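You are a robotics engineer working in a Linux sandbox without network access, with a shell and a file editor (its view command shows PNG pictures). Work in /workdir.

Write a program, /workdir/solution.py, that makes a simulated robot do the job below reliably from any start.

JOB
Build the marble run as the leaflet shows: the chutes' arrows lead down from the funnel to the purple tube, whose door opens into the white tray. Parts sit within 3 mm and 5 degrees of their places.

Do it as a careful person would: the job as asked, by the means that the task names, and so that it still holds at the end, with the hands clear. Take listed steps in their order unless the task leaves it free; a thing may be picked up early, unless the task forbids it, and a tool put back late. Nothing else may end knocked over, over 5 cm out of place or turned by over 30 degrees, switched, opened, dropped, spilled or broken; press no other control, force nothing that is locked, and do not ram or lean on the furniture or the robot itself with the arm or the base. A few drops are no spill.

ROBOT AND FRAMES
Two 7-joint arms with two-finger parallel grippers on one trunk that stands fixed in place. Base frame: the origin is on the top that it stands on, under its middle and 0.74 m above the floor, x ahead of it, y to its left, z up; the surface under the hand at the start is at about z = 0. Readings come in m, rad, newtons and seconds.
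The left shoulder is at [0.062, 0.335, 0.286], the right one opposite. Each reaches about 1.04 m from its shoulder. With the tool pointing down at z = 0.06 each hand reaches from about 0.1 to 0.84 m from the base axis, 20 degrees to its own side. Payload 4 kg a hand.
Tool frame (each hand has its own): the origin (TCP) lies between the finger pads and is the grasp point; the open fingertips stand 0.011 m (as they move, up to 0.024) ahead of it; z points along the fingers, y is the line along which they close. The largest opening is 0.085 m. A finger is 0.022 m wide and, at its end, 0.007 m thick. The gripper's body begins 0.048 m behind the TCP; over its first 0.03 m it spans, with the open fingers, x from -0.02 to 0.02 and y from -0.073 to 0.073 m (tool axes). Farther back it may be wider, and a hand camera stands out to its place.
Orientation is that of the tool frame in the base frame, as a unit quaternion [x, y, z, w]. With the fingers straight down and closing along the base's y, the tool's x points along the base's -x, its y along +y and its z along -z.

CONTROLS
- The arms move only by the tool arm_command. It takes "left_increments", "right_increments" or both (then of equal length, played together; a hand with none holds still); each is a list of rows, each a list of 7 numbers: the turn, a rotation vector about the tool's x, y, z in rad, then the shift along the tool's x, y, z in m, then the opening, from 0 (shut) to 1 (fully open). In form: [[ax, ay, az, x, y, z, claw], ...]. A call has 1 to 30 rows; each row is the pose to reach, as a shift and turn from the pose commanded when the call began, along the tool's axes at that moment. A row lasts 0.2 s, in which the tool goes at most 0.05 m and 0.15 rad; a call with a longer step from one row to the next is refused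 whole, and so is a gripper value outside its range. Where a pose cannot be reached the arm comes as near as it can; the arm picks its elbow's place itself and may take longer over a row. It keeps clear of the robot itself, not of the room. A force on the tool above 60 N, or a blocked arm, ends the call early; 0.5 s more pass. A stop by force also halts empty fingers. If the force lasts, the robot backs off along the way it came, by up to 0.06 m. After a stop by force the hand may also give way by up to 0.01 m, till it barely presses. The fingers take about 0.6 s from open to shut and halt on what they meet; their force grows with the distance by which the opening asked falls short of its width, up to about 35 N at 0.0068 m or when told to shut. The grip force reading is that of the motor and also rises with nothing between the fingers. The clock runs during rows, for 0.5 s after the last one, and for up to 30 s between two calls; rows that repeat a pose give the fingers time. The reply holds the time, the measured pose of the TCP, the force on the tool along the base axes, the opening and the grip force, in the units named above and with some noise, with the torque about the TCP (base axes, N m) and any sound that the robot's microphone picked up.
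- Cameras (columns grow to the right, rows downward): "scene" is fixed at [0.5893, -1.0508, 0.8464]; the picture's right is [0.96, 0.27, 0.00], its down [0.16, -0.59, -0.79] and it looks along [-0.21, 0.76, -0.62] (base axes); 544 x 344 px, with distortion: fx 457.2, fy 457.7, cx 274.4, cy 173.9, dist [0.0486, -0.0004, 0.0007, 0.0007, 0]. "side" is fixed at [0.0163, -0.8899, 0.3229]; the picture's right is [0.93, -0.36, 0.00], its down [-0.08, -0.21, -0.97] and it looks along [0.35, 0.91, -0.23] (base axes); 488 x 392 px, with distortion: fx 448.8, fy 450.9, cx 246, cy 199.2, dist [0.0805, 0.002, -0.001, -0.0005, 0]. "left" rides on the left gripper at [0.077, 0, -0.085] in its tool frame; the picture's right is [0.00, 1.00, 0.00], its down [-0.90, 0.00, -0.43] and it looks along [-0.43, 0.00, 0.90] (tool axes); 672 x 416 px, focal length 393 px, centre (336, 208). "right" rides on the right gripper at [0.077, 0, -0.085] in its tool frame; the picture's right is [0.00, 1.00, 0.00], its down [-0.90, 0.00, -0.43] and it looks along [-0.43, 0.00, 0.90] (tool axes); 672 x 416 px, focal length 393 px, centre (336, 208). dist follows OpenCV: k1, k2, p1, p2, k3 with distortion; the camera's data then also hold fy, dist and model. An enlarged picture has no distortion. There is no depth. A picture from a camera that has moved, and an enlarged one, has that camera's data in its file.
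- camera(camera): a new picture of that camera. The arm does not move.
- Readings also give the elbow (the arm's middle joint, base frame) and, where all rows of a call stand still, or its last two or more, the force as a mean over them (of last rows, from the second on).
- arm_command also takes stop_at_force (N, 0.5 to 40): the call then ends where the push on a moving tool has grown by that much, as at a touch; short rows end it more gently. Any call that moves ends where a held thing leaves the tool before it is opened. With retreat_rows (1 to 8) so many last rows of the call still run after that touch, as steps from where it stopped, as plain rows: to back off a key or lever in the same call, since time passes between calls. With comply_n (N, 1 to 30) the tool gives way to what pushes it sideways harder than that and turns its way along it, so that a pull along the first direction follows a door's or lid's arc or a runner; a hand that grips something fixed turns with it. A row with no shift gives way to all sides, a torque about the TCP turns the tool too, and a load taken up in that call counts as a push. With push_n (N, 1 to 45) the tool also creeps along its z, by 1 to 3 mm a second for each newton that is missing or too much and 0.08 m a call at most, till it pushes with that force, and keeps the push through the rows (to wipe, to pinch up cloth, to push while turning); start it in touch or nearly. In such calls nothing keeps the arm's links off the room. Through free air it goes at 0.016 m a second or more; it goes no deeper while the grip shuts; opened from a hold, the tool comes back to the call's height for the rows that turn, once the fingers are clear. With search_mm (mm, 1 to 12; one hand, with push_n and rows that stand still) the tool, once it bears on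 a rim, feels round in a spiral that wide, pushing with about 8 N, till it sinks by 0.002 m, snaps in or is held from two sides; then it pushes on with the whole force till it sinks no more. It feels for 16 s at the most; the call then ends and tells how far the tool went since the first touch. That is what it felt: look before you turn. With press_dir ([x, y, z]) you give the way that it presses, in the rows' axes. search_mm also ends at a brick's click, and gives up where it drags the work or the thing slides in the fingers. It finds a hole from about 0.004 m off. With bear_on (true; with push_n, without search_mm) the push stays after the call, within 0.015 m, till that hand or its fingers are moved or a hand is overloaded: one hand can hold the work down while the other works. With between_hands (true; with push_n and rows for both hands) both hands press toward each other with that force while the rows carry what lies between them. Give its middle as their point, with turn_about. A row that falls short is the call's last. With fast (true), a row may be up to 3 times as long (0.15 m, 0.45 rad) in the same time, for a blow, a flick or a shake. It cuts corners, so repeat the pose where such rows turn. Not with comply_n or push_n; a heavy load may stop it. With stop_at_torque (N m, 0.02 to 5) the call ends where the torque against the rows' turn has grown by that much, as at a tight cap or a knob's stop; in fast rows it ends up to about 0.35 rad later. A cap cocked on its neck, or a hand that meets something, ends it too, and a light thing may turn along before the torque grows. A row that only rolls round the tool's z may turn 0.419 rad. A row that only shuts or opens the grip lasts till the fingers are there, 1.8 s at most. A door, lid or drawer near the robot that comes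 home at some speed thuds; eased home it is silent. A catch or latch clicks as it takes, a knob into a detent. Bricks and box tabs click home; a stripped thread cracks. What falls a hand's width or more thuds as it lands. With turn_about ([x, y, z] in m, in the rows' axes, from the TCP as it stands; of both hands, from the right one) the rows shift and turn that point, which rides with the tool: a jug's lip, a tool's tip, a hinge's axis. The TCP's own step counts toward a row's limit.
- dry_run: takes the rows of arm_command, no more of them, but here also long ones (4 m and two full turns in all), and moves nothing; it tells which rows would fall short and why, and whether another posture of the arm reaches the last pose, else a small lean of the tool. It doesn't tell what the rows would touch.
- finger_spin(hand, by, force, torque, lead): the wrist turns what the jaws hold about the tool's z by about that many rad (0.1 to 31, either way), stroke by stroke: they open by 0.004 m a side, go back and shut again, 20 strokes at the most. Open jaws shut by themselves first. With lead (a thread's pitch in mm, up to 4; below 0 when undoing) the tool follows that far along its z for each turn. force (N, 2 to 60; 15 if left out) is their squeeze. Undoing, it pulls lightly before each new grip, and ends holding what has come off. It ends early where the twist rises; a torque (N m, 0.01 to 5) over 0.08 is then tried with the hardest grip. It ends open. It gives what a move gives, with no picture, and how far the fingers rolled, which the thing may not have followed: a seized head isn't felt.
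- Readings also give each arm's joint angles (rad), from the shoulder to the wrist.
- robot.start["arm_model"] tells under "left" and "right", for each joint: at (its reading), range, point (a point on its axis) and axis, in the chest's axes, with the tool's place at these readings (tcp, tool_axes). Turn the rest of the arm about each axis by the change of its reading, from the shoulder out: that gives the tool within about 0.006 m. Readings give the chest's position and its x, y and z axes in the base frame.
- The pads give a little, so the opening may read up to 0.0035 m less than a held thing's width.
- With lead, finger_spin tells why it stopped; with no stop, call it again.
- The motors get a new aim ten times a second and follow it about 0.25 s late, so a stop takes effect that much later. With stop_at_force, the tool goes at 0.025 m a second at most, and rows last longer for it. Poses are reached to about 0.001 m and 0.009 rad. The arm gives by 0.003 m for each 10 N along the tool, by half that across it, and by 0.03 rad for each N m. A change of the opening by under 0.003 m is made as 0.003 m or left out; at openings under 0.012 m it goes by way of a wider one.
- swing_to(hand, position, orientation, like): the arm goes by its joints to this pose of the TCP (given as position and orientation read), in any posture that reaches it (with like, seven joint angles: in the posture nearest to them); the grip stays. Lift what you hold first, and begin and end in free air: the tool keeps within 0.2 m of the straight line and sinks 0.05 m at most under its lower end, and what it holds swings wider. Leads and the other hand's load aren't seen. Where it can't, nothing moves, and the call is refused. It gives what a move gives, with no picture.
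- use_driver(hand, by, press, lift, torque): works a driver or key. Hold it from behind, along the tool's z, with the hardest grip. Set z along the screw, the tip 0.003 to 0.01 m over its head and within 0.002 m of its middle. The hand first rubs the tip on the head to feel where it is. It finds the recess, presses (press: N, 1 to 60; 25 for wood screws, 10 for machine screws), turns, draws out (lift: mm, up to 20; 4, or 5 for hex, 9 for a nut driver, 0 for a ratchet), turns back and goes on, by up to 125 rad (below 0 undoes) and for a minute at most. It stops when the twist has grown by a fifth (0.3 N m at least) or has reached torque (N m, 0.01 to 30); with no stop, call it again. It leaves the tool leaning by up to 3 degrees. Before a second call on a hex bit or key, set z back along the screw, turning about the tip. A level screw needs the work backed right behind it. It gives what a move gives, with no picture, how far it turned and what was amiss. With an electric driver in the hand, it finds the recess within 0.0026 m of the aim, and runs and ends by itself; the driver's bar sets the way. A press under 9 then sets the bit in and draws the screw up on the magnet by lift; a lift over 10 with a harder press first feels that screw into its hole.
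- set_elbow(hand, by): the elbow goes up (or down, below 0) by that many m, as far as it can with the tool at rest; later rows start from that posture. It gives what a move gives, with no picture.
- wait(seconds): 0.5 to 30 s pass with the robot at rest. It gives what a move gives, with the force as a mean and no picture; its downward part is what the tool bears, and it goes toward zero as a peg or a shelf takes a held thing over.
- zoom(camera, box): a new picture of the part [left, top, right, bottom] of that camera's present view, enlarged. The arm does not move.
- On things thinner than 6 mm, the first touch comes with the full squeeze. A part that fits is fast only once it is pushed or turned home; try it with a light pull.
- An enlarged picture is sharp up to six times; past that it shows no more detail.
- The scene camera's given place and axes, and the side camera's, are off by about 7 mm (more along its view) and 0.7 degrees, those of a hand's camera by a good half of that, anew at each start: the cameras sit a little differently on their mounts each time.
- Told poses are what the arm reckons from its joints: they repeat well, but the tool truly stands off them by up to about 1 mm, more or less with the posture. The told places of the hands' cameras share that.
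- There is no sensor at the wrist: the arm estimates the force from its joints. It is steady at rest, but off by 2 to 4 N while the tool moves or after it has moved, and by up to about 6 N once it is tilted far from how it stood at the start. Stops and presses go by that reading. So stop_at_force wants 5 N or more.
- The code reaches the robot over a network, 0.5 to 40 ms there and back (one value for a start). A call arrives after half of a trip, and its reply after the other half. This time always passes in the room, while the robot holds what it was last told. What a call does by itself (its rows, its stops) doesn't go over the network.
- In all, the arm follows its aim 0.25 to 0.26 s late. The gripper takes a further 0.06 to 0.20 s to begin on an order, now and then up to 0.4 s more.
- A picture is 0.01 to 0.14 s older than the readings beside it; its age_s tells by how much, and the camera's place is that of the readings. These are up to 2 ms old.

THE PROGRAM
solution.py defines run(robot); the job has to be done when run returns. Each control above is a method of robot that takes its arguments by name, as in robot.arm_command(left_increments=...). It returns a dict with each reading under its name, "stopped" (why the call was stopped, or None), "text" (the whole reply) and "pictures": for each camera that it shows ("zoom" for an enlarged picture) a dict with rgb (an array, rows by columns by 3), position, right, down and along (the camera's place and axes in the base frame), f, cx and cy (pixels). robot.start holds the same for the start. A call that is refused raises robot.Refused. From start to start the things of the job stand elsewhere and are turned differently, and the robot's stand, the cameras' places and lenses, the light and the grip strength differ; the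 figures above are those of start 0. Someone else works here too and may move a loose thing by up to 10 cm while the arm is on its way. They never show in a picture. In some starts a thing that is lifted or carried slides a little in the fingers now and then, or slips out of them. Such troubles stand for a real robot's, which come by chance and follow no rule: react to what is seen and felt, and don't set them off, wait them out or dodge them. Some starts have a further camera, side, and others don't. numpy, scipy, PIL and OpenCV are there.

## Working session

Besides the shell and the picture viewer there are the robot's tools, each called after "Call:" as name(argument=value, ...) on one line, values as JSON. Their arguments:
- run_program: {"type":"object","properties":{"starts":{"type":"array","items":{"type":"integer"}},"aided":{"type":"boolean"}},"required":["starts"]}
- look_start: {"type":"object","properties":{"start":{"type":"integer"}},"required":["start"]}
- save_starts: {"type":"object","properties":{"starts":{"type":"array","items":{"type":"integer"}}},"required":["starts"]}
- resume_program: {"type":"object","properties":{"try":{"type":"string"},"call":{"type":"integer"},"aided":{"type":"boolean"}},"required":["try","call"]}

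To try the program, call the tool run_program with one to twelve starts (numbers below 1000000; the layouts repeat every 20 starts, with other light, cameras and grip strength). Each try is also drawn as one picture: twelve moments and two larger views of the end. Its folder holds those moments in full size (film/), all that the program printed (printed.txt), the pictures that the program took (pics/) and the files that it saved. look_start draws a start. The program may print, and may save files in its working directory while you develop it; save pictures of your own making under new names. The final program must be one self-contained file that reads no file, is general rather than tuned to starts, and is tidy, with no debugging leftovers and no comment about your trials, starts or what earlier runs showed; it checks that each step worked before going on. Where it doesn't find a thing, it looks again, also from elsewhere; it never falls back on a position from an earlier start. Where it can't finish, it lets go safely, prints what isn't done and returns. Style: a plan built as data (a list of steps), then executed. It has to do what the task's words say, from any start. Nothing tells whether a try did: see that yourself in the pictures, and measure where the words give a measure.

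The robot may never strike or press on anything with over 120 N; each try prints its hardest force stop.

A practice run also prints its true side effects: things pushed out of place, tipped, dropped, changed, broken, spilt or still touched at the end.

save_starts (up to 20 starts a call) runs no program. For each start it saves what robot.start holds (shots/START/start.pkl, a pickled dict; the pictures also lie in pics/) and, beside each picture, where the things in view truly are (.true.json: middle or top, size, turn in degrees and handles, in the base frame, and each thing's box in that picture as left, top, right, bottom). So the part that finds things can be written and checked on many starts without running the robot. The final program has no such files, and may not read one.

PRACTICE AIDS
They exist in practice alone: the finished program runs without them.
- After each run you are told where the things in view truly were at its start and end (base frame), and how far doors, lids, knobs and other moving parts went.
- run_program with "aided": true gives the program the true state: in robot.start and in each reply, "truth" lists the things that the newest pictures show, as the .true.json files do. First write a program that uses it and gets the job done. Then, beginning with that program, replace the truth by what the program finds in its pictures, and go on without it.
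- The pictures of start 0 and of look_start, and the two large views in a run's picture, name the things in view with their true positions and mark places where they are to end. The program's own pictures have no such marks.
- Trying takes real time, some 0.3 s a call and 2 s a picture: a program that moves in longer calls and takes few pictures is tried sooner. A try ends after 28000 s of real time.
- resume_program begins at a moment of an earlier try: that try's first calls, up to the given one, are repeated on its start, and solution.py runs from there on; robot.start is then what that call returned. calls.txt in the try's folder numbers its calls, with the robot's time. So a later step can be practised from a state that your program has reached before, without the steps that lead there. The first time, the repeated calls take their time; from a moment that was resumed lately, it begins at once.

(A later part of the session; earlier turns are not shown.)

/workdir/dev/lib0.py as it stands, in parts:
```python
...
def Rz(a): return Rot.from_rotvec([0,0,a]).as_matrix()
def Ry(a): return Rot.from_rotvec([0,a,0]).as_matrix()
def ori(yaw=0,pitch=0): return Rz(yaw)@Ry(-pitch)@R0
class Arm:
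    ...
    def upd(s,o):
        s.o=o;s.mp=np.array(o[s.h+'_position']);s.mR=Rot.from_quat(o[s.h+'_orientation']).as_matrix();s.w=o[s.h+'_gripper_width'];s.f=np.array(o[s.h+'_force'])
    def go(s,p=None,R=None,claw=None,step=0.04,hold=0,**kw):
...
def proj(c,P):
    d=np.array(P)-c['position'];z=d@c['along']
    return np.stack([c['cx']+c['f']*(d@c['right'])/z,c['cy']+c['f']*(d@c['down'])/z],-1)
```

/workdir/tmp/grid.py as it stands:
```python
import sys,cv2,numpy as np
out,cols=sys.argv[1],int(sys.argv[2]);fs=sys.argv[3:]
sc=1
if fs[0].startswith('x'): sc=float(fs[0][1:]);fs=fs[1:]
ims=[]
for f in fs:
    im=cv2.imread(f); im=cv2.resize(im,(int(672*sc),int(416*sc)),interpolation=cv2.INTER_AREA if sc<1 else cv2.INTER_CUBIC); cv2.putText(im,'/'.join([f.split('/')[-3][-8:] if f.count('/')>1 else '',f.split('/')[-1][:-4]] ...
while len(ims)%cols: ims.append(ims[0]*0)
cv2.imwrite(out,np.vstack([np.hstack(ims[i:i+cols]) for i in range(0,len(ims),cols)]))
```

View /workdir/tmp/a.png

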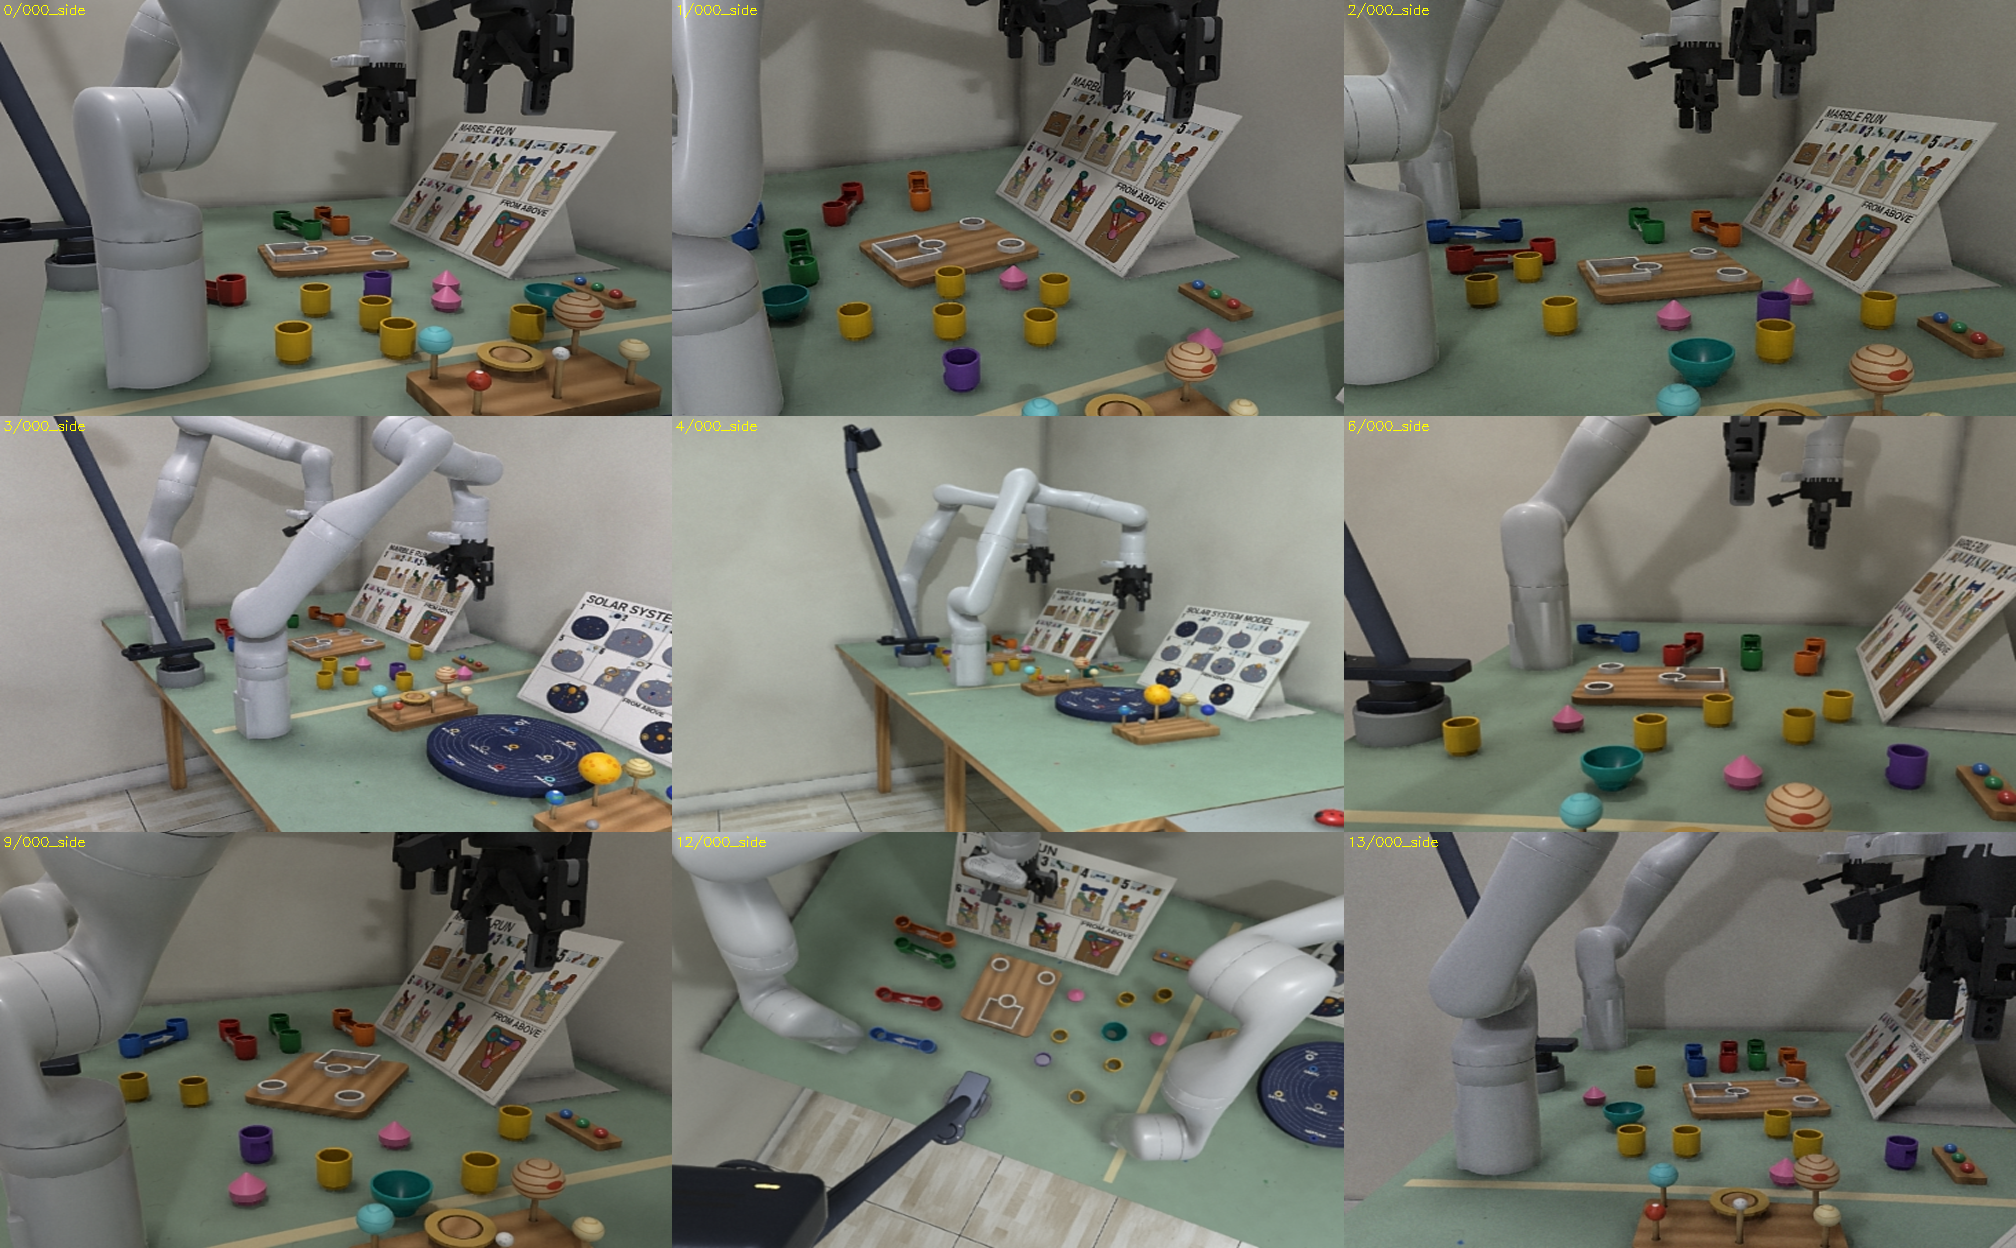

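```bash
cd /workdir; cat >> dev/lib0.py <<'E'
L1,L2,L3=0.4208,0.3143,0.3095
def ik(h,p,R):
    sg=1 if h=='left' else -1
    W=np.array(p)-L3*R[:,2]-[0.06,0.33*sg,0.2856]
    hd=np.arctan2(W[1],W[0]);r=np.hypot(W[0],W[1]);d=np.linalg.norm(W)
    q4=np.arccos(np.clip((d*d-L1*L1-L2*L2)/(2*L1*L2),-1,1))
    q2=np.arctan2(r,W[2])-np.arctan2(L2*np.sin(q4),L1+L2*np.cos(q4))
    M=(Rz(hd)@Ry(q2+q4)).T@R@np.diag([-1,-1,1.])
    q5,q6,q7=Rot.from_matrix(M).as_euler('ZYZ')
    return np.array([-sg*hd,q2,0,q4,sg*q5,q6,sg*q7])
def swing(s,p,R):
    p=np.array(p,float);q=ik(s.h,p,R)
    try: o=s.r.swing_to(hand=s.h,position=p.tolist(),orientation=Rot.from_matrix(R).as_quat().tolist(),like=q.tolist())
    except s.r.Refused as e:
        print('REFUSED',e,q.round(2));return
    s.upd(o);s.p=p;s.R=R
    print(s.h,'swing',p.round(4),'err',((s.mp-p)*1e3).round(1),'rerr',Rot.from_matrix(s.mR@R.T).as_rotvec().round(4),'f',s.f,'t',o['clock'],o['stopped'],q.round(2),o[s.h+'_joint angles'])
    return o
def zoomat(robot,A,P,half):
    R=A.mR;c={'position':A.mp+R@[.077,0,-.085],'right':R[:,1],'down':R@[-.903,0,-.43],'along':R@[-.43,0,.903],'f':393.4,'cx':336,'cy':208}
    u,v=proj(c,P);h=half*393/((np.array(P)-c['position'])@c['along']);h=min(max(h,56),335)
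    u=np.clip(u,h,672-h);v=np.clip(v,h*.619,416-h*.619)
    return robot.zoom(camera=A.h,box=[int(u-h),int(v-h*.619),int(u+h),int(v+h*.619)])
E
cat dev/lib0.py > solution.py; cat >> solution.py <<'E'
def run(robot):
    T={}
    for t in robot.start['truth']: T.setdefault(t['name'],[]).append(t)
    L=Arm(robot,'left');A=Arm(robot,'right')
    L.go(L.p+[-.05,0,.1]);A.go(A.p+[0,0,0.05])
    o=swing(L,[0.36,0.25,0.40],ori(np.pi,-0.44));print(o['text'])
    swing(A,[0.36,-0.25,0.40],ori(np.pi,-0.44))
    robot.camera(camera='left');robot.camera(camera='right');robot.camera(camera='side')
    b=T['marble run base'][0];Rb=Rz(np.radians(b['yaw']));cb=np.array(b['centre'])
    c=np.array(T['yellow tube'][1]['centre']);c=np.array([0.429,-0.398,0])
    R=ori(np.pi*0.75)
    swing(A,[c[0],c[1],0.15],R)
    robot.camera(camera='right')
    A.go([c[0],c[1],0.08],claw=0.62,hold=1)
    robot.camera(camera='right')
    A.go([c[0],c[1],0.036],stop_at_force=8)
    A.go(claw=0.3);print(A.o['text'])
    robot.camera(camera='right')
    robot.zoom(camera='side',box=[330,250,440,340])
    A.go([c[0],c[1],0.12])
    robot.camera(camera='right')
    zoomat(robot,A,A.p-[0,0,.012],.045)
    s=cb+Rb@[0.055,0.0725,0]
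    swing(A,[s[0],s[1],0.13],ori(np.pi))
    o=robot.camera(camera='right');print(o['truth'])
    zoomat(robot,A,[s[0],s[1],0.03],.045)
    A.go([s[0],s[1],0.085])
    robot.camera(camera='right')
    robot.zoom(camera='side',box=[240,190,322,256])
    for yaw in (2.2,1.2,2.6,4.2,5.5,4,np.pi): A.go([s[0],s[1],0.13],ori(yaw))
    A.go([0.25,0.1,0.13]);A.go([0.4,-0.3,0.13]);A.go([0.2,-0.1,0.13]);A.go([s[0],s[1],0.13])
    print(robot.dry_run(right_increments=[[0,0,0,-0.4,0,0,0.3]])['text'])
    print(robot.dry_run(right_increments=[[0,0,0,-0.1,0,0,0.3]]))
E
```

```text
(no output)
```

Call:
run_program(starts=[0], aided=true)

```text
start 0: the program ran to its end; ended at 57 s after 37 calls; force stops 0; side effects: run tube is still touched; picture: runs/003_start0/film.png
truly, at the start (base frame, m): marble run base middle [0.354, -0.013, 0.015], turned -96.0 degrees; purple exit tube middle [0.337, -0.223, 0.022], turned 144.0 degrees; yellow tube middle [0.283, -0.387, 0.022], turned 30.0 degrees; yellow tube middle [0.247, -0.245, 0.022], turned 3.0 degrees; yellow tube middle [0.292, -0.314, 0.022], turned 137.0 degrees; yellow tube middle [0.183, -0.36, 0.022], turned -132.0 degrees; yellow tube middle [0.429, -0.398, 0.022], turned -126.0 degrees; green chute middle [0.365, 0.195, 0.022], turned -77.0 degrees; blue chute middle [0.136, 0.105, 0.022], turned -79.0 degrees; orange chute middle [0.443, 0.214, 0.022], turned 88.0 degrees; red chute middle [0.124, -0.13, 0.022], turned -45.0 degrees; teal funnel middle [0.508, -0.338, 0.019], turned -16.0 degrees; pink turret roof middle [0.401, -0.284, 0.019], turned 21.0 degrees; pink turret roof middle [0.438, -0.223, 0.019], turned -100.0 degrees; marble run leaflet middle [0.654, -0.004, 0.133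], turned -93.0 degrees; jupiter ball middle [0.421, -0.475, 0.052], turned -170.0 degrees
truly, at the end (base frame, m): marble run base middle [0.354, -0.013, 0.015], turned -96.0 degrees; purple exit tube middle [0.337, -0.223, 0.022], turned 144.0 degrees; yellow tube middle [0.283, -0.387, 0.022], turned 30.0 degrees; yellow tube middle [0.247, -0.245, 0.022], turned 3.0 degrees; yellow tube middle [0.292, -0.314, 0.022], turned 137.0 degrees; yellow tube middle [0.183, -0.36, 0.022], turned -132.0 degrees; yellow tube middle [0.421, -0.076, 0.116], turned -81.0 degrees; green chute middle [0.365, 0.195, 0.022], turned -77.0 degrees; blue chute middle [0.136, 0.105, 0.022], turned -79.0 degrees; orange chute middle [0.443, 0.214, 0.022], turned 88.0 degrees; red chute middle [0.124, -0.13, 0.022], turned -45.0 degrees; teal funnel middle [0.508, -0.338, 0.019], turned -16.0 degrees; pink turret roof middle [0.401, -0.284, 0.019], turned 21.0 degrees; pink turret roof middle [0.438, -0.223, 0.019], turned -100.0 degrees; marble run leaflet middle [0.654, -0.004, 0.133], turned -93.0 degrees; blue marble middle [0.608, -0.28, 0.017], turned 90.0 degrees
36 t 57.4 None [] [0.595, 0.524, -0.024, 1.784, 0.014, 0.838, -0.623]
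every row is in reach
{'stopped': None, 'text': 'every row is in reach', 'every row is in reach': '', 'truth': [{'name': 'marble run base', 'centre': [0.354, -0.013, 0.015], 'size': [0.17, 0.21, 0.03], 'yaw': -96.0, 'tilt': 0, 'foot_top_z': [0.0, 0.03]}, {'name': 'purple exit tube', 'centre': [0.337, -0.223, 0.022], 'size': [0.036, 0.036, 0.044], 'yaw': 144.0, 'tilt': 0, 'foot_top_z': [0.0, 0.044]}, {'name': 'yellow tube', 'centre': [0.283, -0.387, 0.022], 'size': [0.036, 0.036, 0.044], 'yaw': 30.0, 'tilt': 0, 'foot_top_z': [0.0, 0.044]}, {'name': 'yellow tube', 'centre': [0.247, -0.245, 0.022], 'size': [0.036, 0.036, 0.044], 'yaw': 3.0, 'tilt': 0, 'foot_top_z': [0.0, 0.044]}, {'name': 'yellow tube', 'centre': [0.292, -0.314, 0.022], 'size': [0.036, 0.036, 0.044], 'yaw': 137.0, 'tilt': 0, 'foot_top_z': [0.0, 0.044]}, {'name': 'yellow tube', 'centre': [0.183, -0.36, 0.022], 'size': [0.036, 0.036, 0.044], 'yaw': -132.0, 'tilt': 0, 'foot_top_z': [0.0, 0.044]}, {'name': 'yellow tube', 'centre': [0.421, -0.076, 0.116], 'size': [0.036, 0.036, 0.044], 'yaw': -81.0, 'tilt': 0, 'foot_top_z': [0.094, 0.138]}, {'name': 'green chute', 'centre': [0.365, 0.195, 0.022], 'size': [0.146, 0.036, 0.044], 'yaw': -77.0, 'tilt': 0, 'foot_top_z': [0.0, 0.044]}, {'name': 'blue chute', 'centre': [0.136, 0.105, 0.022], 'size': [0.146, 0.036, 0.044], 'yaw': -79.0, 'tilt': 0, 'foot_top_z': [0.0, 0.044]}, {'name': 'orange chute', 'centre': [0.443, 0.214, 0.022], 'size': [0.146, 0.036, 0.044], 'yaw': 88.0, 'tilt': 0, 'foot_top_z': [0.0, 0.044]}, {'name': 'red chute', 'centre': [0.124, -0.13, 0.022], 'size': [0.146, 0.036, 0.044], 'yaw': -45.0, 'tilt': 0, 'foot_top_z': [0.0, 0.044]}, {'name': 'teal funnel', 'centre': [0.508, -0.338, 0.019], 'size': [0.058, 0.058, 0.038], 'yaw': -16.0, 'tilt': 0, 'foot_top_z':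 [0.0, 0.038]}, {'name': 'pink turret roof', 'centre': [0.401, -0.284, 0.019], 'size': [0.036, 0.036, 0.038], 'yaw': 21.0, 'tilt': 0, 'foot_top_z': [0.0, 0.038]}, {'name': 'pink turret roof', 'centre': [0.438, -0.223, 0.019], 'size': [0.036, 0.036, 0.038], 'yaw': -100.0, 'tilt': 0, 'foot_top_z': [0.0, 0.038]}, {'name': 'marble run leaflet', 'centre': [0.654, -0.004, 0.133], 'size': [0.42, 0.193, 0.265], 'yaw': -93.0, 'tilt': 0, 'foot_top_z': [0.0, 0.265]}, {'name': 'blue marble', 'centre': [0.608, -0.28, 0.017], 'size': [0.016, 0.016, 0.016], 'yaw': 90.0, 'tilt': 0, 'foot_top_z': [0.009, 0.025]}], 'pictures': {}}
```

```bash
cd /workdir; P=runs/003_start0; grep -E "^(left|right) (go|swing)|REF|grip" $P/printed.txt | cut -c1-260; ls $P/pics | grep png; python3 tmp/grid.py tmp/a.png 3 $(ls $P/pics/*.png | tail -n +5)
```

```text
left go [0.4088 0.0342 0.3427] err [-0.6  0.   0.5] rerr [ 0.    -0.002 -0.002] f [ 0.1  2.  -0.8] w 0.0852 t 1.3 None [] [0.489, 0.37, -0.325, 1.306, 0.117, 1.484, 2.337]
right go [ 0.3915 -0.3761  0.365 ] err [-0.3  0.3  0. ] rerr [0.002 0.    0.   ] f [ 1.3 -0.6  0.4] w 0.0852 t 2.2 None [] [1.894, -0.675, 1.197, 1.648, 0.632, 1.737, 2.477]
left swing [0.36 0.25 0.4 ] err [-0.1  0.3  0.4] rerr [0.002  0.0005 0.0004] f [-0.3  0.1 -0.7] t 11.0 None [ 0.44 -0.31  0.    1.9   0.2   1.16 -0.49] [0.456, -0.309, 0.01, 1.899, 0.206, 1.159, -0.487]
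left_gripper_width: 0.0852
left_grip_force: 0.0
right_gripper_width: 0.0852
right_grip_force: 0.1
right swing [ 0.36 -0.25  0.4 ] err [-0.1 -0.1 -0.4] rerr [ 0.0011 -0.0034  0.0043] f [-1.  -2.2 -0.1] t 20.3 None [ 0.44 -0.31  0.    1.9   0.2   1.16 -0.49] [0.471, -0.314, 0.023, 1.906, 0.209, 1.152, -0.49]
right swing [ 0.429 -0.398  0.15 ] err [-0.1 -0.7 -0.3] rerr [ 0.0034  0.0029 -0.0005] f [0.2 0.6 1.9] t 22.7 None [-0.18  0.36  0.    1.98 -0.    0.8  -0.6 ] [-0.182, 0.367, 0.009, 1.976, -0.007, 0.801, -0.59]
right go [ 0.429 -0.398  0.08 ] err [-0.1  0.   0.2] rerr [ 0.0034  0.0029 -0.0005] f [ 0.6 -0.3  2.4] w 0.0532 t 23.9 None [] [-0.178, 0.508, 0.012, 2.058, -0.014, 0.578, -0.586]
right go [ 0.429 -0.398  0.036] err [-0.5 -0.2  0.2] rerr [ 0.0008  0.0018 -0.0005] f [2.3 0.3 0.1] w 0.0532 t 26.1 None [] [-0.18, 0.611, 0.012, 2.091, -0.019, 0.442, -0.579]
right go [ 0.429 -0.398  0.036] err [-0.6 -0.2  0.1] rerr [ 0.0008  0.0018 -0.0005] f [2.1 0.2 0. ] w 0.036 t 27.2 None [] [-0.18, 0.613, 0.012, 2.091, -0.019, 0.442, -0.579]
left_gripper_width: 0.0852
left_grip_force: 0.0
right_gripper_width: 0.036
right_grip_force: 33.1
right go [ 0.429 -0.398  0.12 ] err [ 0.2 -0.1  0.8] rerr [ 0.0008  0.0018 -0.0005] f [-0.6 -1.9  0.5] w 0.036 t 28.5 None [] [-0.169, 0.421, 0.023, 2.016, -0.016, 0.707, -0.583]
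right swing [ 0.4204 -0.0753  0.13  ] err [-0.1  0.8  0.2] rerr [-0.002 -0.002  0.   ] f [ 1.3 -0.4  1.5] t 31.3 None [ 0.62  0.52  0.    1.79 -0.    0.83 -0.62] [0.606, 0.52, -0.014, 1.789, 0.012, 0.833, -0.627]
right go [ 0.4204 -0.0753  0.085 ] err [-0.3  0.1 -0.3] rerr [-0.002 -0.002 -0.002] f [ 0.9 -0.5  1.6] w 0.036 t 32.2 None [] [0.606, 0.599, -0.012, 1.836, 0.014, 0.707, -0.628]
right go [ 0.4204 -0.0753  0.13  ] err [0.4 0.4 0.2] rerr [-0.0009 -0.0018 -0.0027] f [ 0.1 -0.2  0.2] w 0.036 t 34.2 None [] [0.792, 0.522, 0.258, 1.798, -0.171, 0.841, -1.398]
right go [ 0.4204 -0.0753  0.13  ] err [-0.5  0.2 -0.1] rerr [-0.0017 -0.0011 -0.0018] f [ 2.7 -0.7  1.3] w 0.036 t 36.3 None [] [0.976, 0.553, 0.529, 1.805, -0.349, 0.878, -2.229]
right go [ 0.4204 -0.0753  0.13  ] err [0.2 0.4 0. ] rerr [-0.0025 -0.0014  0.0012] f [-1.  -0.1  0.2] w 0.036 t 38.8 None [] [0.719, 0.52, 0.15, 1.792, -0.096, 0.838, -1.065]
right go [ 0.4204 -0.0753  0.13  ] err [ 0.  -0.   0.1] rerr [-0.0017 -0.001   0.0005] f [ 1.  -0.8  2.2] w 0.036 t 41.7 None [] [0.419, 0.541, -0.283, 1.782, 0.195, 0.845, 0.265]
right go [ 0.4204 -0.0753  0.13  ] err [ 0.2 -0.1 -0.1] rerr [ 0.0018 -0.0008 -0.0027] f [ 2.7 -1.8 -0.2] w 0.036 t 44.3 None [] [0.19, 0.613, -0.634, 1.775, 0.449, 0.901, 1.335]
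right go [ 0.4204 -0.0753  0.13  ] err [ 0.5  0.3 -0.1] rerr [-0.0018 -0.0008  0.0018] f [-0.1 -2.   0.8] w 0.036 t 47.0 None [] [0.454, 0.536, -0.229, 1.782, 0.159, 0.841, 0.101]
right go [ 0.4204 -0.0753  0.13  ] err [-0.5  0.5  0.2] rerr [ 0.     0.002 -0.002] f [-0.3  0.   0.9] w 0.036 t 48.9 None [] [0.613, 0.52, 0.0, 1.789, 0.0, 0.834, -0.614]
right go [0.25 0.1  0.13] err [ 0.   0.1 -0.3] rerr [-0.002  0.     0.002] f [ 0.2 -0.1 -1.2] w 0.036 t 50.8 None [] [1.143, 0.574, -0.014, 1.686, 0.012, 0.883, -1.161]
right go [ 0.4  -0.3   0.13] err [ 0.1 -0.4 -0.2] rerr [0.002 0.002 0.002] f [ 0.3 -0.2  0.7] w 0.036 t 53.5 None [] [0.131, 0.344, 0.061, 2.11, -0.035, 0.691, -0.044]
right go [ 0.2  -0.1   0.13] err [-0.7  0.3 -0.4] rerr [-0.004  0.002  0.004] f [ 1.1 -1.   2.3] w 0.036 t 55.6 None [] [0.916, 0.22, -0.122, 2.313, 0.047, 0.614, -1.073]
right go [ 0.4204 -0.0753  0.13  ] err [ 0.1  0.1 -0.2] rerr [-0.002  0.004  0.002] f [-0.4  0.  -0.9] w 0.036 t 57.4 None [] [0.595, 0.524, -0.024, 1.784, 0.014, 0.838, -0.623]
000_left.png
000_right.png
000_scene.png
000_side.png
007_left.png
008_right.png
009_side.png
011_right.png
013_right.png
017_right.png
018_zoom.png
020_right.png
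021_zoom.png
024_right.png
025_zoom.png
027_right.png
028_zoom.png
```

View /workdir/tmp/a.png

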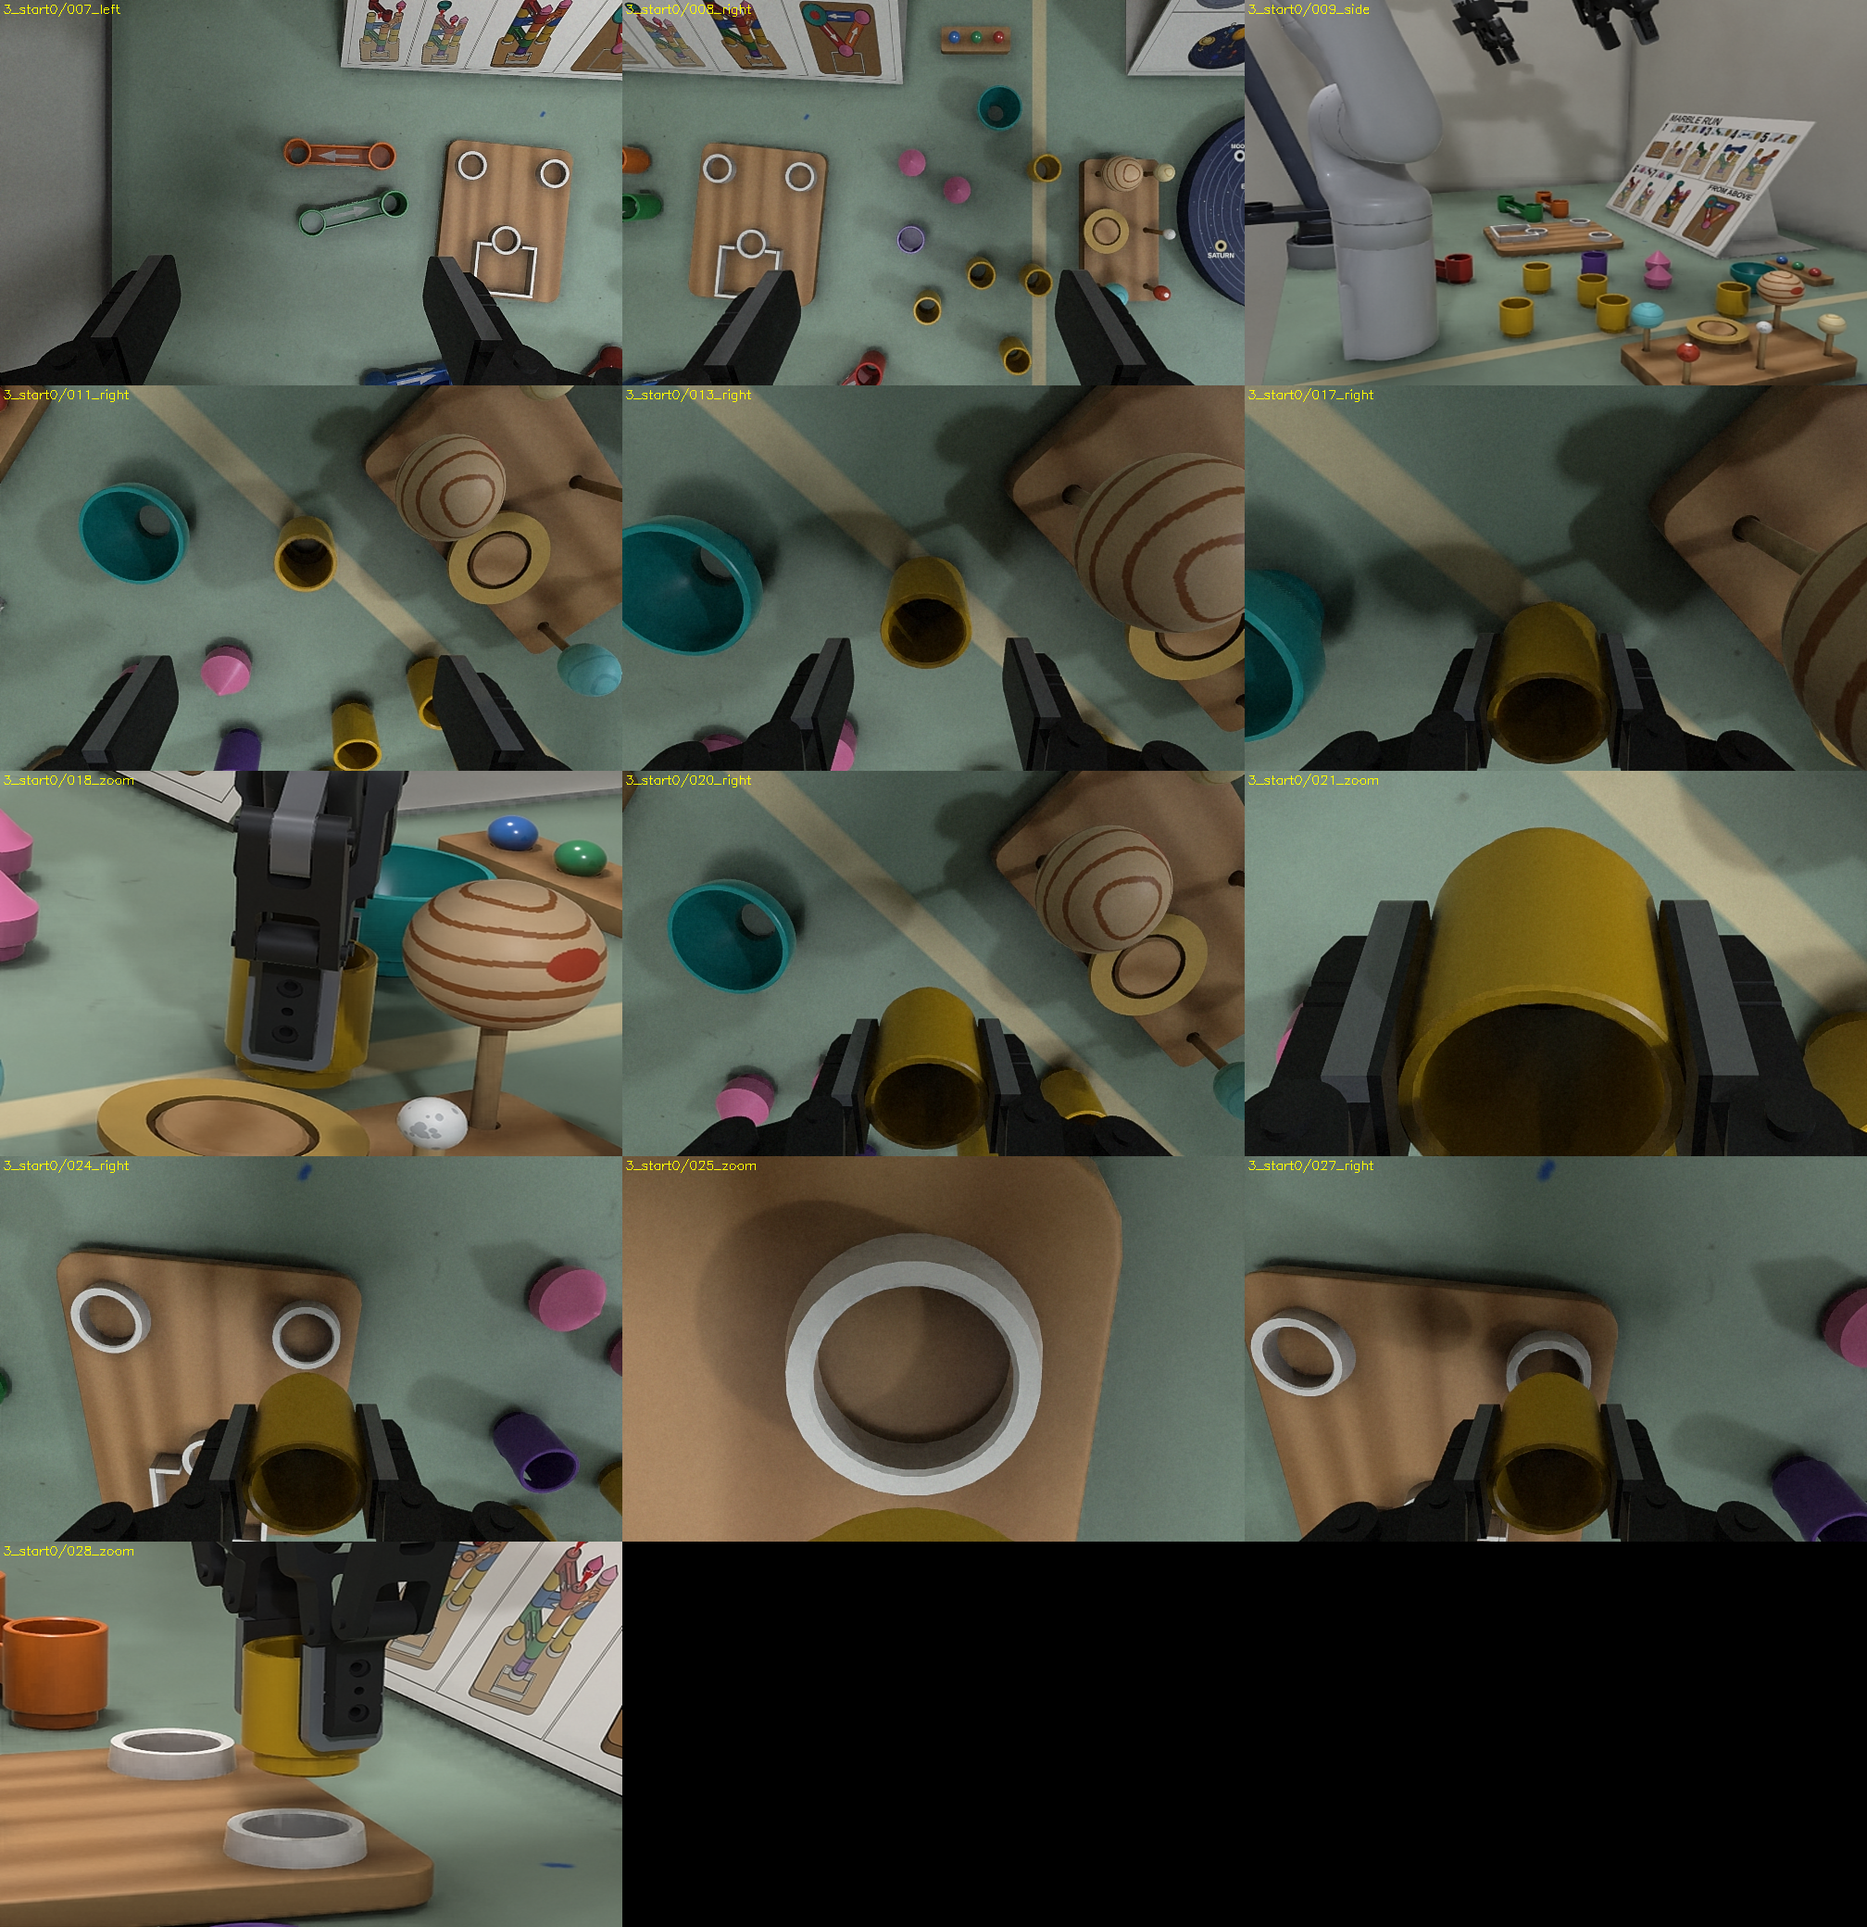

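```bash
cd /workdir; cat dev/lib0.py > solution.py; cat >> solution.py <<'E'
def run(robot):
    L=Arm(robot,'left');A=Arm(robot,'right');A.claw=0.3
    s=np.array([0.4204,-0.0753,0]);R=ori(np.pi)
    def probe(dx,dy):
        A.go(s+[dx,dy,0.072],R,hold=1)
        o=A.go(s+[dx,dy,0.050],R,step=0.001,stop_at_force=6)
        print('PROBE',dx,dy,((A.mp-s)*1e3).round(1),A.f,o['right_wrist_torque'],o['stopped'],[k for k in o if 'sound' in k or 'hear' in k])
        A.go(A.p+[0,0,0.012])
    for d in (0,1,2,3,4,-1,-2,-3,-4): probe(d*1e-3,0)
    for d in (1,2,3,4,-1,-2,-3,-4): probe(0,d*1e-3)
    A.go(s+[0,0,0.072],R,hold=1)
    for z in np.arange(0.068,0.049,-0.001):
        o=A.go(s+[0,0,z],R,hold=2);print('STEP',round(z,3),((A.mp-s)*1e3).round(1),A.f,o['text'].split('chest axes')[-1][50:])
        if abs(A.f[2])>25:break
    print(o['text'])
    robot.zoom(camera='side',box=[240,200,322,266])
    A.go(claw=0.6);A.go(A.p+[0,0,0.08])
    robot.zoom(camera='side',box=[240,200,322,266])
    robot.camera(camera='right')
E
tail -3 runs/003_start0/calls.txt
```

```text
35 57.4 s arm_command
36 57.4 s dry_run
37 57.4 s dry_run
```

Call:
resume_program(try="003_start0", call=35, aided=true)

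```text
start 0: the program ran to its end; ended at 168 s after 77 calls; force stops 0; side effects: none; picture: runs/004_start0/film.png
truly, at the start (base frame, m): marble run base middle [0.354, -0.013, 0.015], turned -96.0 degrees; purple exit tube middle [0.337, -0.223, 0.022], turned 144.0 degrees; yellow tube middle [0.283, -0.387, 0.022], turned 30.0 degrees; yellow tube middle [0.247, -0.245, 0.022], turned 3.0 degrees; yellow tube middle [0.292, -0.314, 0.022], turned 137.0 degrees; yellow tube middle [0.183, -0.36, 0.022], turned -132.0 degrees; yellow tube middle [0.429, -0.398, 0.022], turned -126.0 degrees; green chute middle [0.365, 0.195, 0.022], turned -77.0 degrees; blue chute middle [0.136, 0.105, 0.022], turned -79.0 degrees; orange chute middle [0.443, 0.214, 0.022], turned 88.0 degrees; red chute middle [0.124, -0.13, 0.022], turned -45.0 degrees; teal funnel middle [0.508, -0.338, 0.019], turned -16.0 degrees; pink turret roof middle [0.401, -0.284, 0.019], turned 21.0 degrees; pink turret roof middle [0.438, -0.223, 0.019], turned -100.0 degrees; marble run leaflet middle [0.654, -0.004, 0.133], turned -93.0 degrees; jupiter ball middle [0.421, -0.475, 0.052], turned -170.0 degrees
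truly, at the end (base frame, m): marble run base middle [0.36, -0.013, 0.015], turned -94.0 degrees; purple exit tube middle [0.337, -0.223, 0.022], turned 144.0 degrees; yellow tube middle [0.283, -0.387, 0.022], turned 30.0 degrees; yellow tube middle [0.247, -0.245, 0.022], turned 3.0 degrees; yellow tube middle [0.292, -0.314, 0.022], turned 137.0 degrees; yellow tube middle [0.183, -0.36, 0.022], turned -132.0 degrees; yellow tube middle [0.42, -0.075, 0.042], turned -73.0 degrees; green chute middle [0.365, 0.195, 0.022], turned -77.0 degrees; blue chute middle [0.136, 0.105, 0.022], turned -79.0 degrees; orange chute middle [0.443, 0.214, 0.022], turned 88.0 degrees; red chute middle [0.124, -0.13, 0.022], turned -45.0 degrees; teal funnel middle [0.508, -0.338, 0.019], turned -16.0 degrees; pink turret roof middle [0.401, -0.284, 0.019], turned 21.0 degrees; pink turret roof middle [0.438, -0.223, 0.019], turned -100.0 degrees; marble run leaflet middle [0.654, -0.004, 0.133], turned -93.0 degrees; blue marble middle [0.608, -0.28, 0.017], turned 90.0 degrees
54 [ 0.8  0.4 61.9] [-2.9 -1.8 16.7] 0.0, 1.0]]
right go [ 0.4204 -0.0753  0.053 ] err [0.9 0.5 8.8] rerr [ 0.002 -0.    -0.004] f [-3.5 -2.1 18.6] w 0.036 t 161.0 None [] [0.604, 0.644, -0.009, 1.85, 0.007, 0.646, -0.621]
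STEP 0.053 [ 0.9  0.5 61.8] [-3.5 -2.1 18.6] 03, 0.0001, 1.0]]
right go [ 0.4204 -0.0753  0.052 ] err [0.9 0.6 9.7] rerr [ 0.002 -0.    -0.004] f [-4.1 -2.5 20.5] w 0.036 t 162.1 None [] [0.604, 0.646, -0.009, 1.85, 0.007, 0.646, -0.621]
STEP 0.052 [ 0.9  0.6 61.7] [-4.1 -2.5 20.5] 03, 0.0001, 1.0]]
right go [ 0.4204 -0.0753  0.051 ] err [ 0.8  0.7 10.4] rerr [ 0.002 -0.    -0.004] f [-4.6 -2.9 22.5] w 0.036 t 163.2 None [] [0.606, 0.646, -0.009, 1.85, 0.007, 0.646, -0.621]
STEP 0.051 [ 0.8  0.7 61.4] [-4.6 -2.9 22.5] 03, 0.0001, 1.0]]
right go [ 0.4204 -0.0753  0.05  ] err [ 0.9  0.7 11.4] rerr [ 0.002 -0.    -0.004] f [-4.6 -2.8 22.9] w 0.036 t 164.3 None [] [0.606, 0.646, -0.009, 1.85, 0.007, 0.644, -0.621]
STEP 0.05 [ 0.9  0.7 61.4] [-4.6 -2.8 22.9] 03, 0.0001, 1.0]]
right go [ 0.4204 -0.0753  0.049 ] err [ 0.6  0.7 12.1] rerr [ 0.     0.    -0.004] f [-5.4 -3.1 24.7] w 0.036 t 165.4 None [] [0.607, 0.646, -0.009, 1.85, 0.007, 0.644, -0.623]
STEP 0.049 [ 0.6  0.7 61.1] [-5.4 -3.1 24.7] 03, 0.0001, 1.0]]
clock: 165.4
left_position: [0.3598, 0.2503, 0.4003]
left_orientation: [0.976, -0.001, 0.218, -0.001]
left_force: [-0.2, 0.2, -0.7]
left_mean force: [-0.17, 0.07, -0.73]
left_wrist_torque: [-0.03, -0.04, 0.2]
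left_gripper_width: 0.0852
left_grip_force: 0.1
left_joint angles: [0.456, -0.309, 0.01, 1.899, 0.206, 1.159, -0.487]
left_elbow: [-0.0519, 0.391, 0.6869]
right_position: [0.421, -0.0746, 0.0611]
right_orientation: [1.0, -0.002, 0.0, 0.0]
right_force: [-5.4, -3.1, 24.7]
right_mean force: [-5.3, -3.09, 24.63]
right_wrist_torque: [0.0, 0.02, 0.03]
right_gripper_width: 0.036
right_grip_force: 33.2
right_joint angles: [0.607, 0.646, -0.009, 1.85, 0.007, 0.644, -0.623]
right_elbow: [0.2711, -0.19, 0.622]
right joints allow a turn about the tool's z of: [3.491, -4.712]
chest position: [-0.0002, 0.0, 0.2856]
chest axes: [[1.0, 0.0, 0.0003], [0.0, 1.0, -0.0001], [-0.0003, 0.0001, 1.0]]
right go [ 0.4204 -0.0753  0.049 ] err [ 0.5  0.3 12. ] rerr [-0.002  0.    -0.004] f [ 0.3 -1.2  1.3] w 0.0508 t 167.0 None [] [0.607, 0.646, -0.007, 1.85, 0.009, 0.646, -0.623]
right go [ 0.4204 -0.0753  0.129 ] err [ 0.  -0.3  0.9] rerr [ 0.     0.    -0.004] f [-0.2 -0.1  0. ] w 0.0508 t 168.1 None [] [0.606, 0.52, -0.009, 1.791, 0.007, 0.831, -0.621]
```

```bash
cd /workdir; P=runs/004_start0; grep -E "^(PROBE|STEP)" $P/printed.txt | cut -c1-250; python3 tmp/grid.py tmp/a.png 3 $(ls $P/pics/*.png | tail -n 3)
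```

```text
PROBE 0.0 0 [-0.4  0.3 62. ] [ 1.4 -0.7  2. ] [0.11, 0.29, -0.06] stopped in row 14 (right hand): the force on the tool changed by as much as was asked; the commanded pose now lies on the row's line, as far along as the tool got []
PROBE 0.001 0 [ 1.5 -0.1 62. ] [-0.6  0.7  2.2] [-0.21, -0.05, -0.08] stopped in row 13 (right hand): the force on the tool changed by as much as was asked; the commanded pose now lies on the row's line, as far along as the tool got []
PROBE 0.002 0 [ 1.9  0.2 62.1] [ 1.  -2.1 -0.1] [0.32, 0.25, 0.01] stopped in row 15 (right hand): the force on the tool changed by as much as was asked; the commanded pose now lies on the row's line, as far along as the tool got []
PROBE 0.003 0 [ 3.1 -0.3 62. ] [ 0.5 -1.1  2.2] [0.15, 0.22, 0.03] stopped in row 14 (right hand): the force on the tool changed by as much as was asked; the commanded pose now lies on the row's line, as far along as the tool got []
PROBE 0.004 0 [ 3.9  0.1 61.9] [-0.3 -0.5  2.8] [-0.06, 0.01, 0.06] stopped in row 13 (right hand): the force on the tool changed by as much as was asked; the commanded pose now lies on the row's line, as far along as the tool got []
PROBE -0.001 0 [-1.9  0.8 60.4] [ 0.7 -1.5  2.2] [0.22, 0.2, -0.03] stopped in row 16 (right hand): the force on the tool changed by as much as was asked; the commanded pose now lies on the row's line, as far along as the tool got []
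PROBE -0.002 0 [-1.9  0.3 60.8] [1.7 0.1 0.1] [-0.14, 0.34, 0.02] stopped in row 15 (right hand): the force on the tool changed by as much as was asked; the commanded pose now lies on the row's line, as far along as the tool got []
PROBE -0.003 0 [-2.7 -1.1 61.9] [1.2 0.2 3.3] [-0.05, 0.23, 0.06] stopped in row 14 (right hand): the force on the tool changed by as much as was asked; the commanded pose now lies on the row's line, as far along as the tool got []
PROBE -0.004 0 [-3.6  0.7 60.3] [ 0.6 -0.6  1.6] [0.08, 0.08, 0.0] stopped in row 16 (right hand): the force on the tool changed by as much as was asked; the commanded pose now lies on the row's line, as far along as the tool got []
PROBE 0 0.001 [ 0.2  0.6 62. ] [0.1 0.4 3.3] [-0.05, 0.12, -0.03] stopped in row 12 (right hand): the force on the tool changed by as much as was asked; the commanded pose now lies on the row's line, as far along as the tool got []
PROBE 0 0.002 [-0.1  1.8 62. ] [-2.2 -1.3  2. ] [0.25, -0.2, 0.14] stopped in row 15 (right hand): the force on the tool changed by as much as was asked; the commanded pose now lies on the row's line, as far along as the tool got []
PROBE 0 0.003 [-0.4  2.7 62. ] [ 1.2 -0.8  0.4] [0.09, 0.23, 0.05] stopped in row 14 (right hand): the force on the tool changed by as much as was asked; the commanded pose now lies on the row's line, as far along as the tool got []
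PROBE 0 0.004 [-0.1  4.4 61.9] [0.4 0.6 1.4] [-0.14, 0.08, 0.07] stopped in row 14 (right hand): the force on the tool changed by as much as was asked; the commanded pose now lies on the row's line, as far along as the tool got []
PROBE 0 -0.001 [ 0.4 -0.5 61.9] [ 0.6 -1.   0.1] [0.26, 0.16, 0.01] stopped in row 14 (right hand): the force on the tool changed by as much as was asked; the commanded pose now lies on the row's line, as far along as the tool got []
PROBE 0 -0.002 [-0.4 -2.4 62. ] [ 0.5 -0.7  0.5] [0.07, 0.2, -0.09] stopped in row 15 (right hand): the force on the tool changed by as much as was asked; the commanded pose now lies on the row's line, as far along as the tool got []
PROBE 0 -0.003 [ 0.2 -3.4 61.9] [ 0.6 -0.9  3.8] [0.05, 0.15, 0.0] stopped in row 13 (right hand): the force on the tool changed by as much as was asked; the commanded pose now lies on the row's line, as far along as the tool got []
PROBE 0 -0.004 [ 0.1 -3.3 61.9] [0.9 0.8 2.4] [-0.08, 0.35, 0.08] stopped in row 15 (right hand): the force on the tool changed by as much as was asked; the commanded pose now lies on the row's line, as far along as the tool got []
STEP 0.068 [-0.1 -0.3 68. ] [-0.1  0.6  1.9] 0]]
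STEP 0.067 [-0.1 -0.5 67. ] [ 0.2 -0.7  1.9] 0]]
STEP 0.066 [-0.1 -0.5 65.9] [0.3 0.2 1.3] 0]]
STEP 0.065 [-0.2 -0.4 64.7] [ 0.8 -0.3  0.9] 0]]
STEP 0.064 [-0.3 -0.5 63.8] [-0.6 -0.3  1.8] 0]]
STEP 0.063 [-0.1 -0.4 62.9] [-0.2 -1.   0.5] 0]]
STEP 0.062 [-0.2 -0.4 62. ] [ 0.4 -1.2  1.1] 0]]
STEP 0.061 [-0.2 -0.4 62. ] [-0.3 -1.4  3.2] 0]]
STEP 0.06 [-0.2 -0.3 62. ] [-0.9 -1.7  5.3] 0.0, 1.0]]
STEP 0.059 [-0.1 -0.3 62. ] [-1.3 -1.9  7.3] 0.0, 1.0]]
STEP 0.058 [-0.1 -0.2 62. ] [-2.  -2.3  9.4] 0.0, 1.0]]
STEP 0.057 [ 0.1 -0.1 61.9] [-2.  -2.5 12. ] 0.0, 1.0]]
STEP 0.056 [ 0.6  0.3 61.9] [-2.9 -2.8 14. ] 0.0, 1.0]]
STEP 0.055 [ 0.7  0.4 61.9] [-2.5 -3.  15.3] 0.0, 1.0]]
STEP 0.054 [ 0.8  0.4 61.9] [-2.9 -1.8 16.7] 0.0, 1.0]]
STEP 0.053 [ 0.9  0.5 61.8] [-3.5 -2.1 18.6] 03, 0.0001, 1.0]]
STEP 0.052 [ 0.9  0.6 61.7] [-4.1 -2.5 20.5] 03, 0.0001, 1.0]]
STEP 0.051 [ 0.8  0.7 61.4] [-4.6 -2.9 22.5] 03, 0.0001, 1.0]]
STEP 0.05 [ 0.9  0.7 61.4] [-4.6 -2.8 22.9] 03, 0.0001, 1.0]]
STEP 0.049 [ 0.6  0.7 61.1] [-5.4 -3.1 24.7] 03, 0.0001, 1.0]]
```

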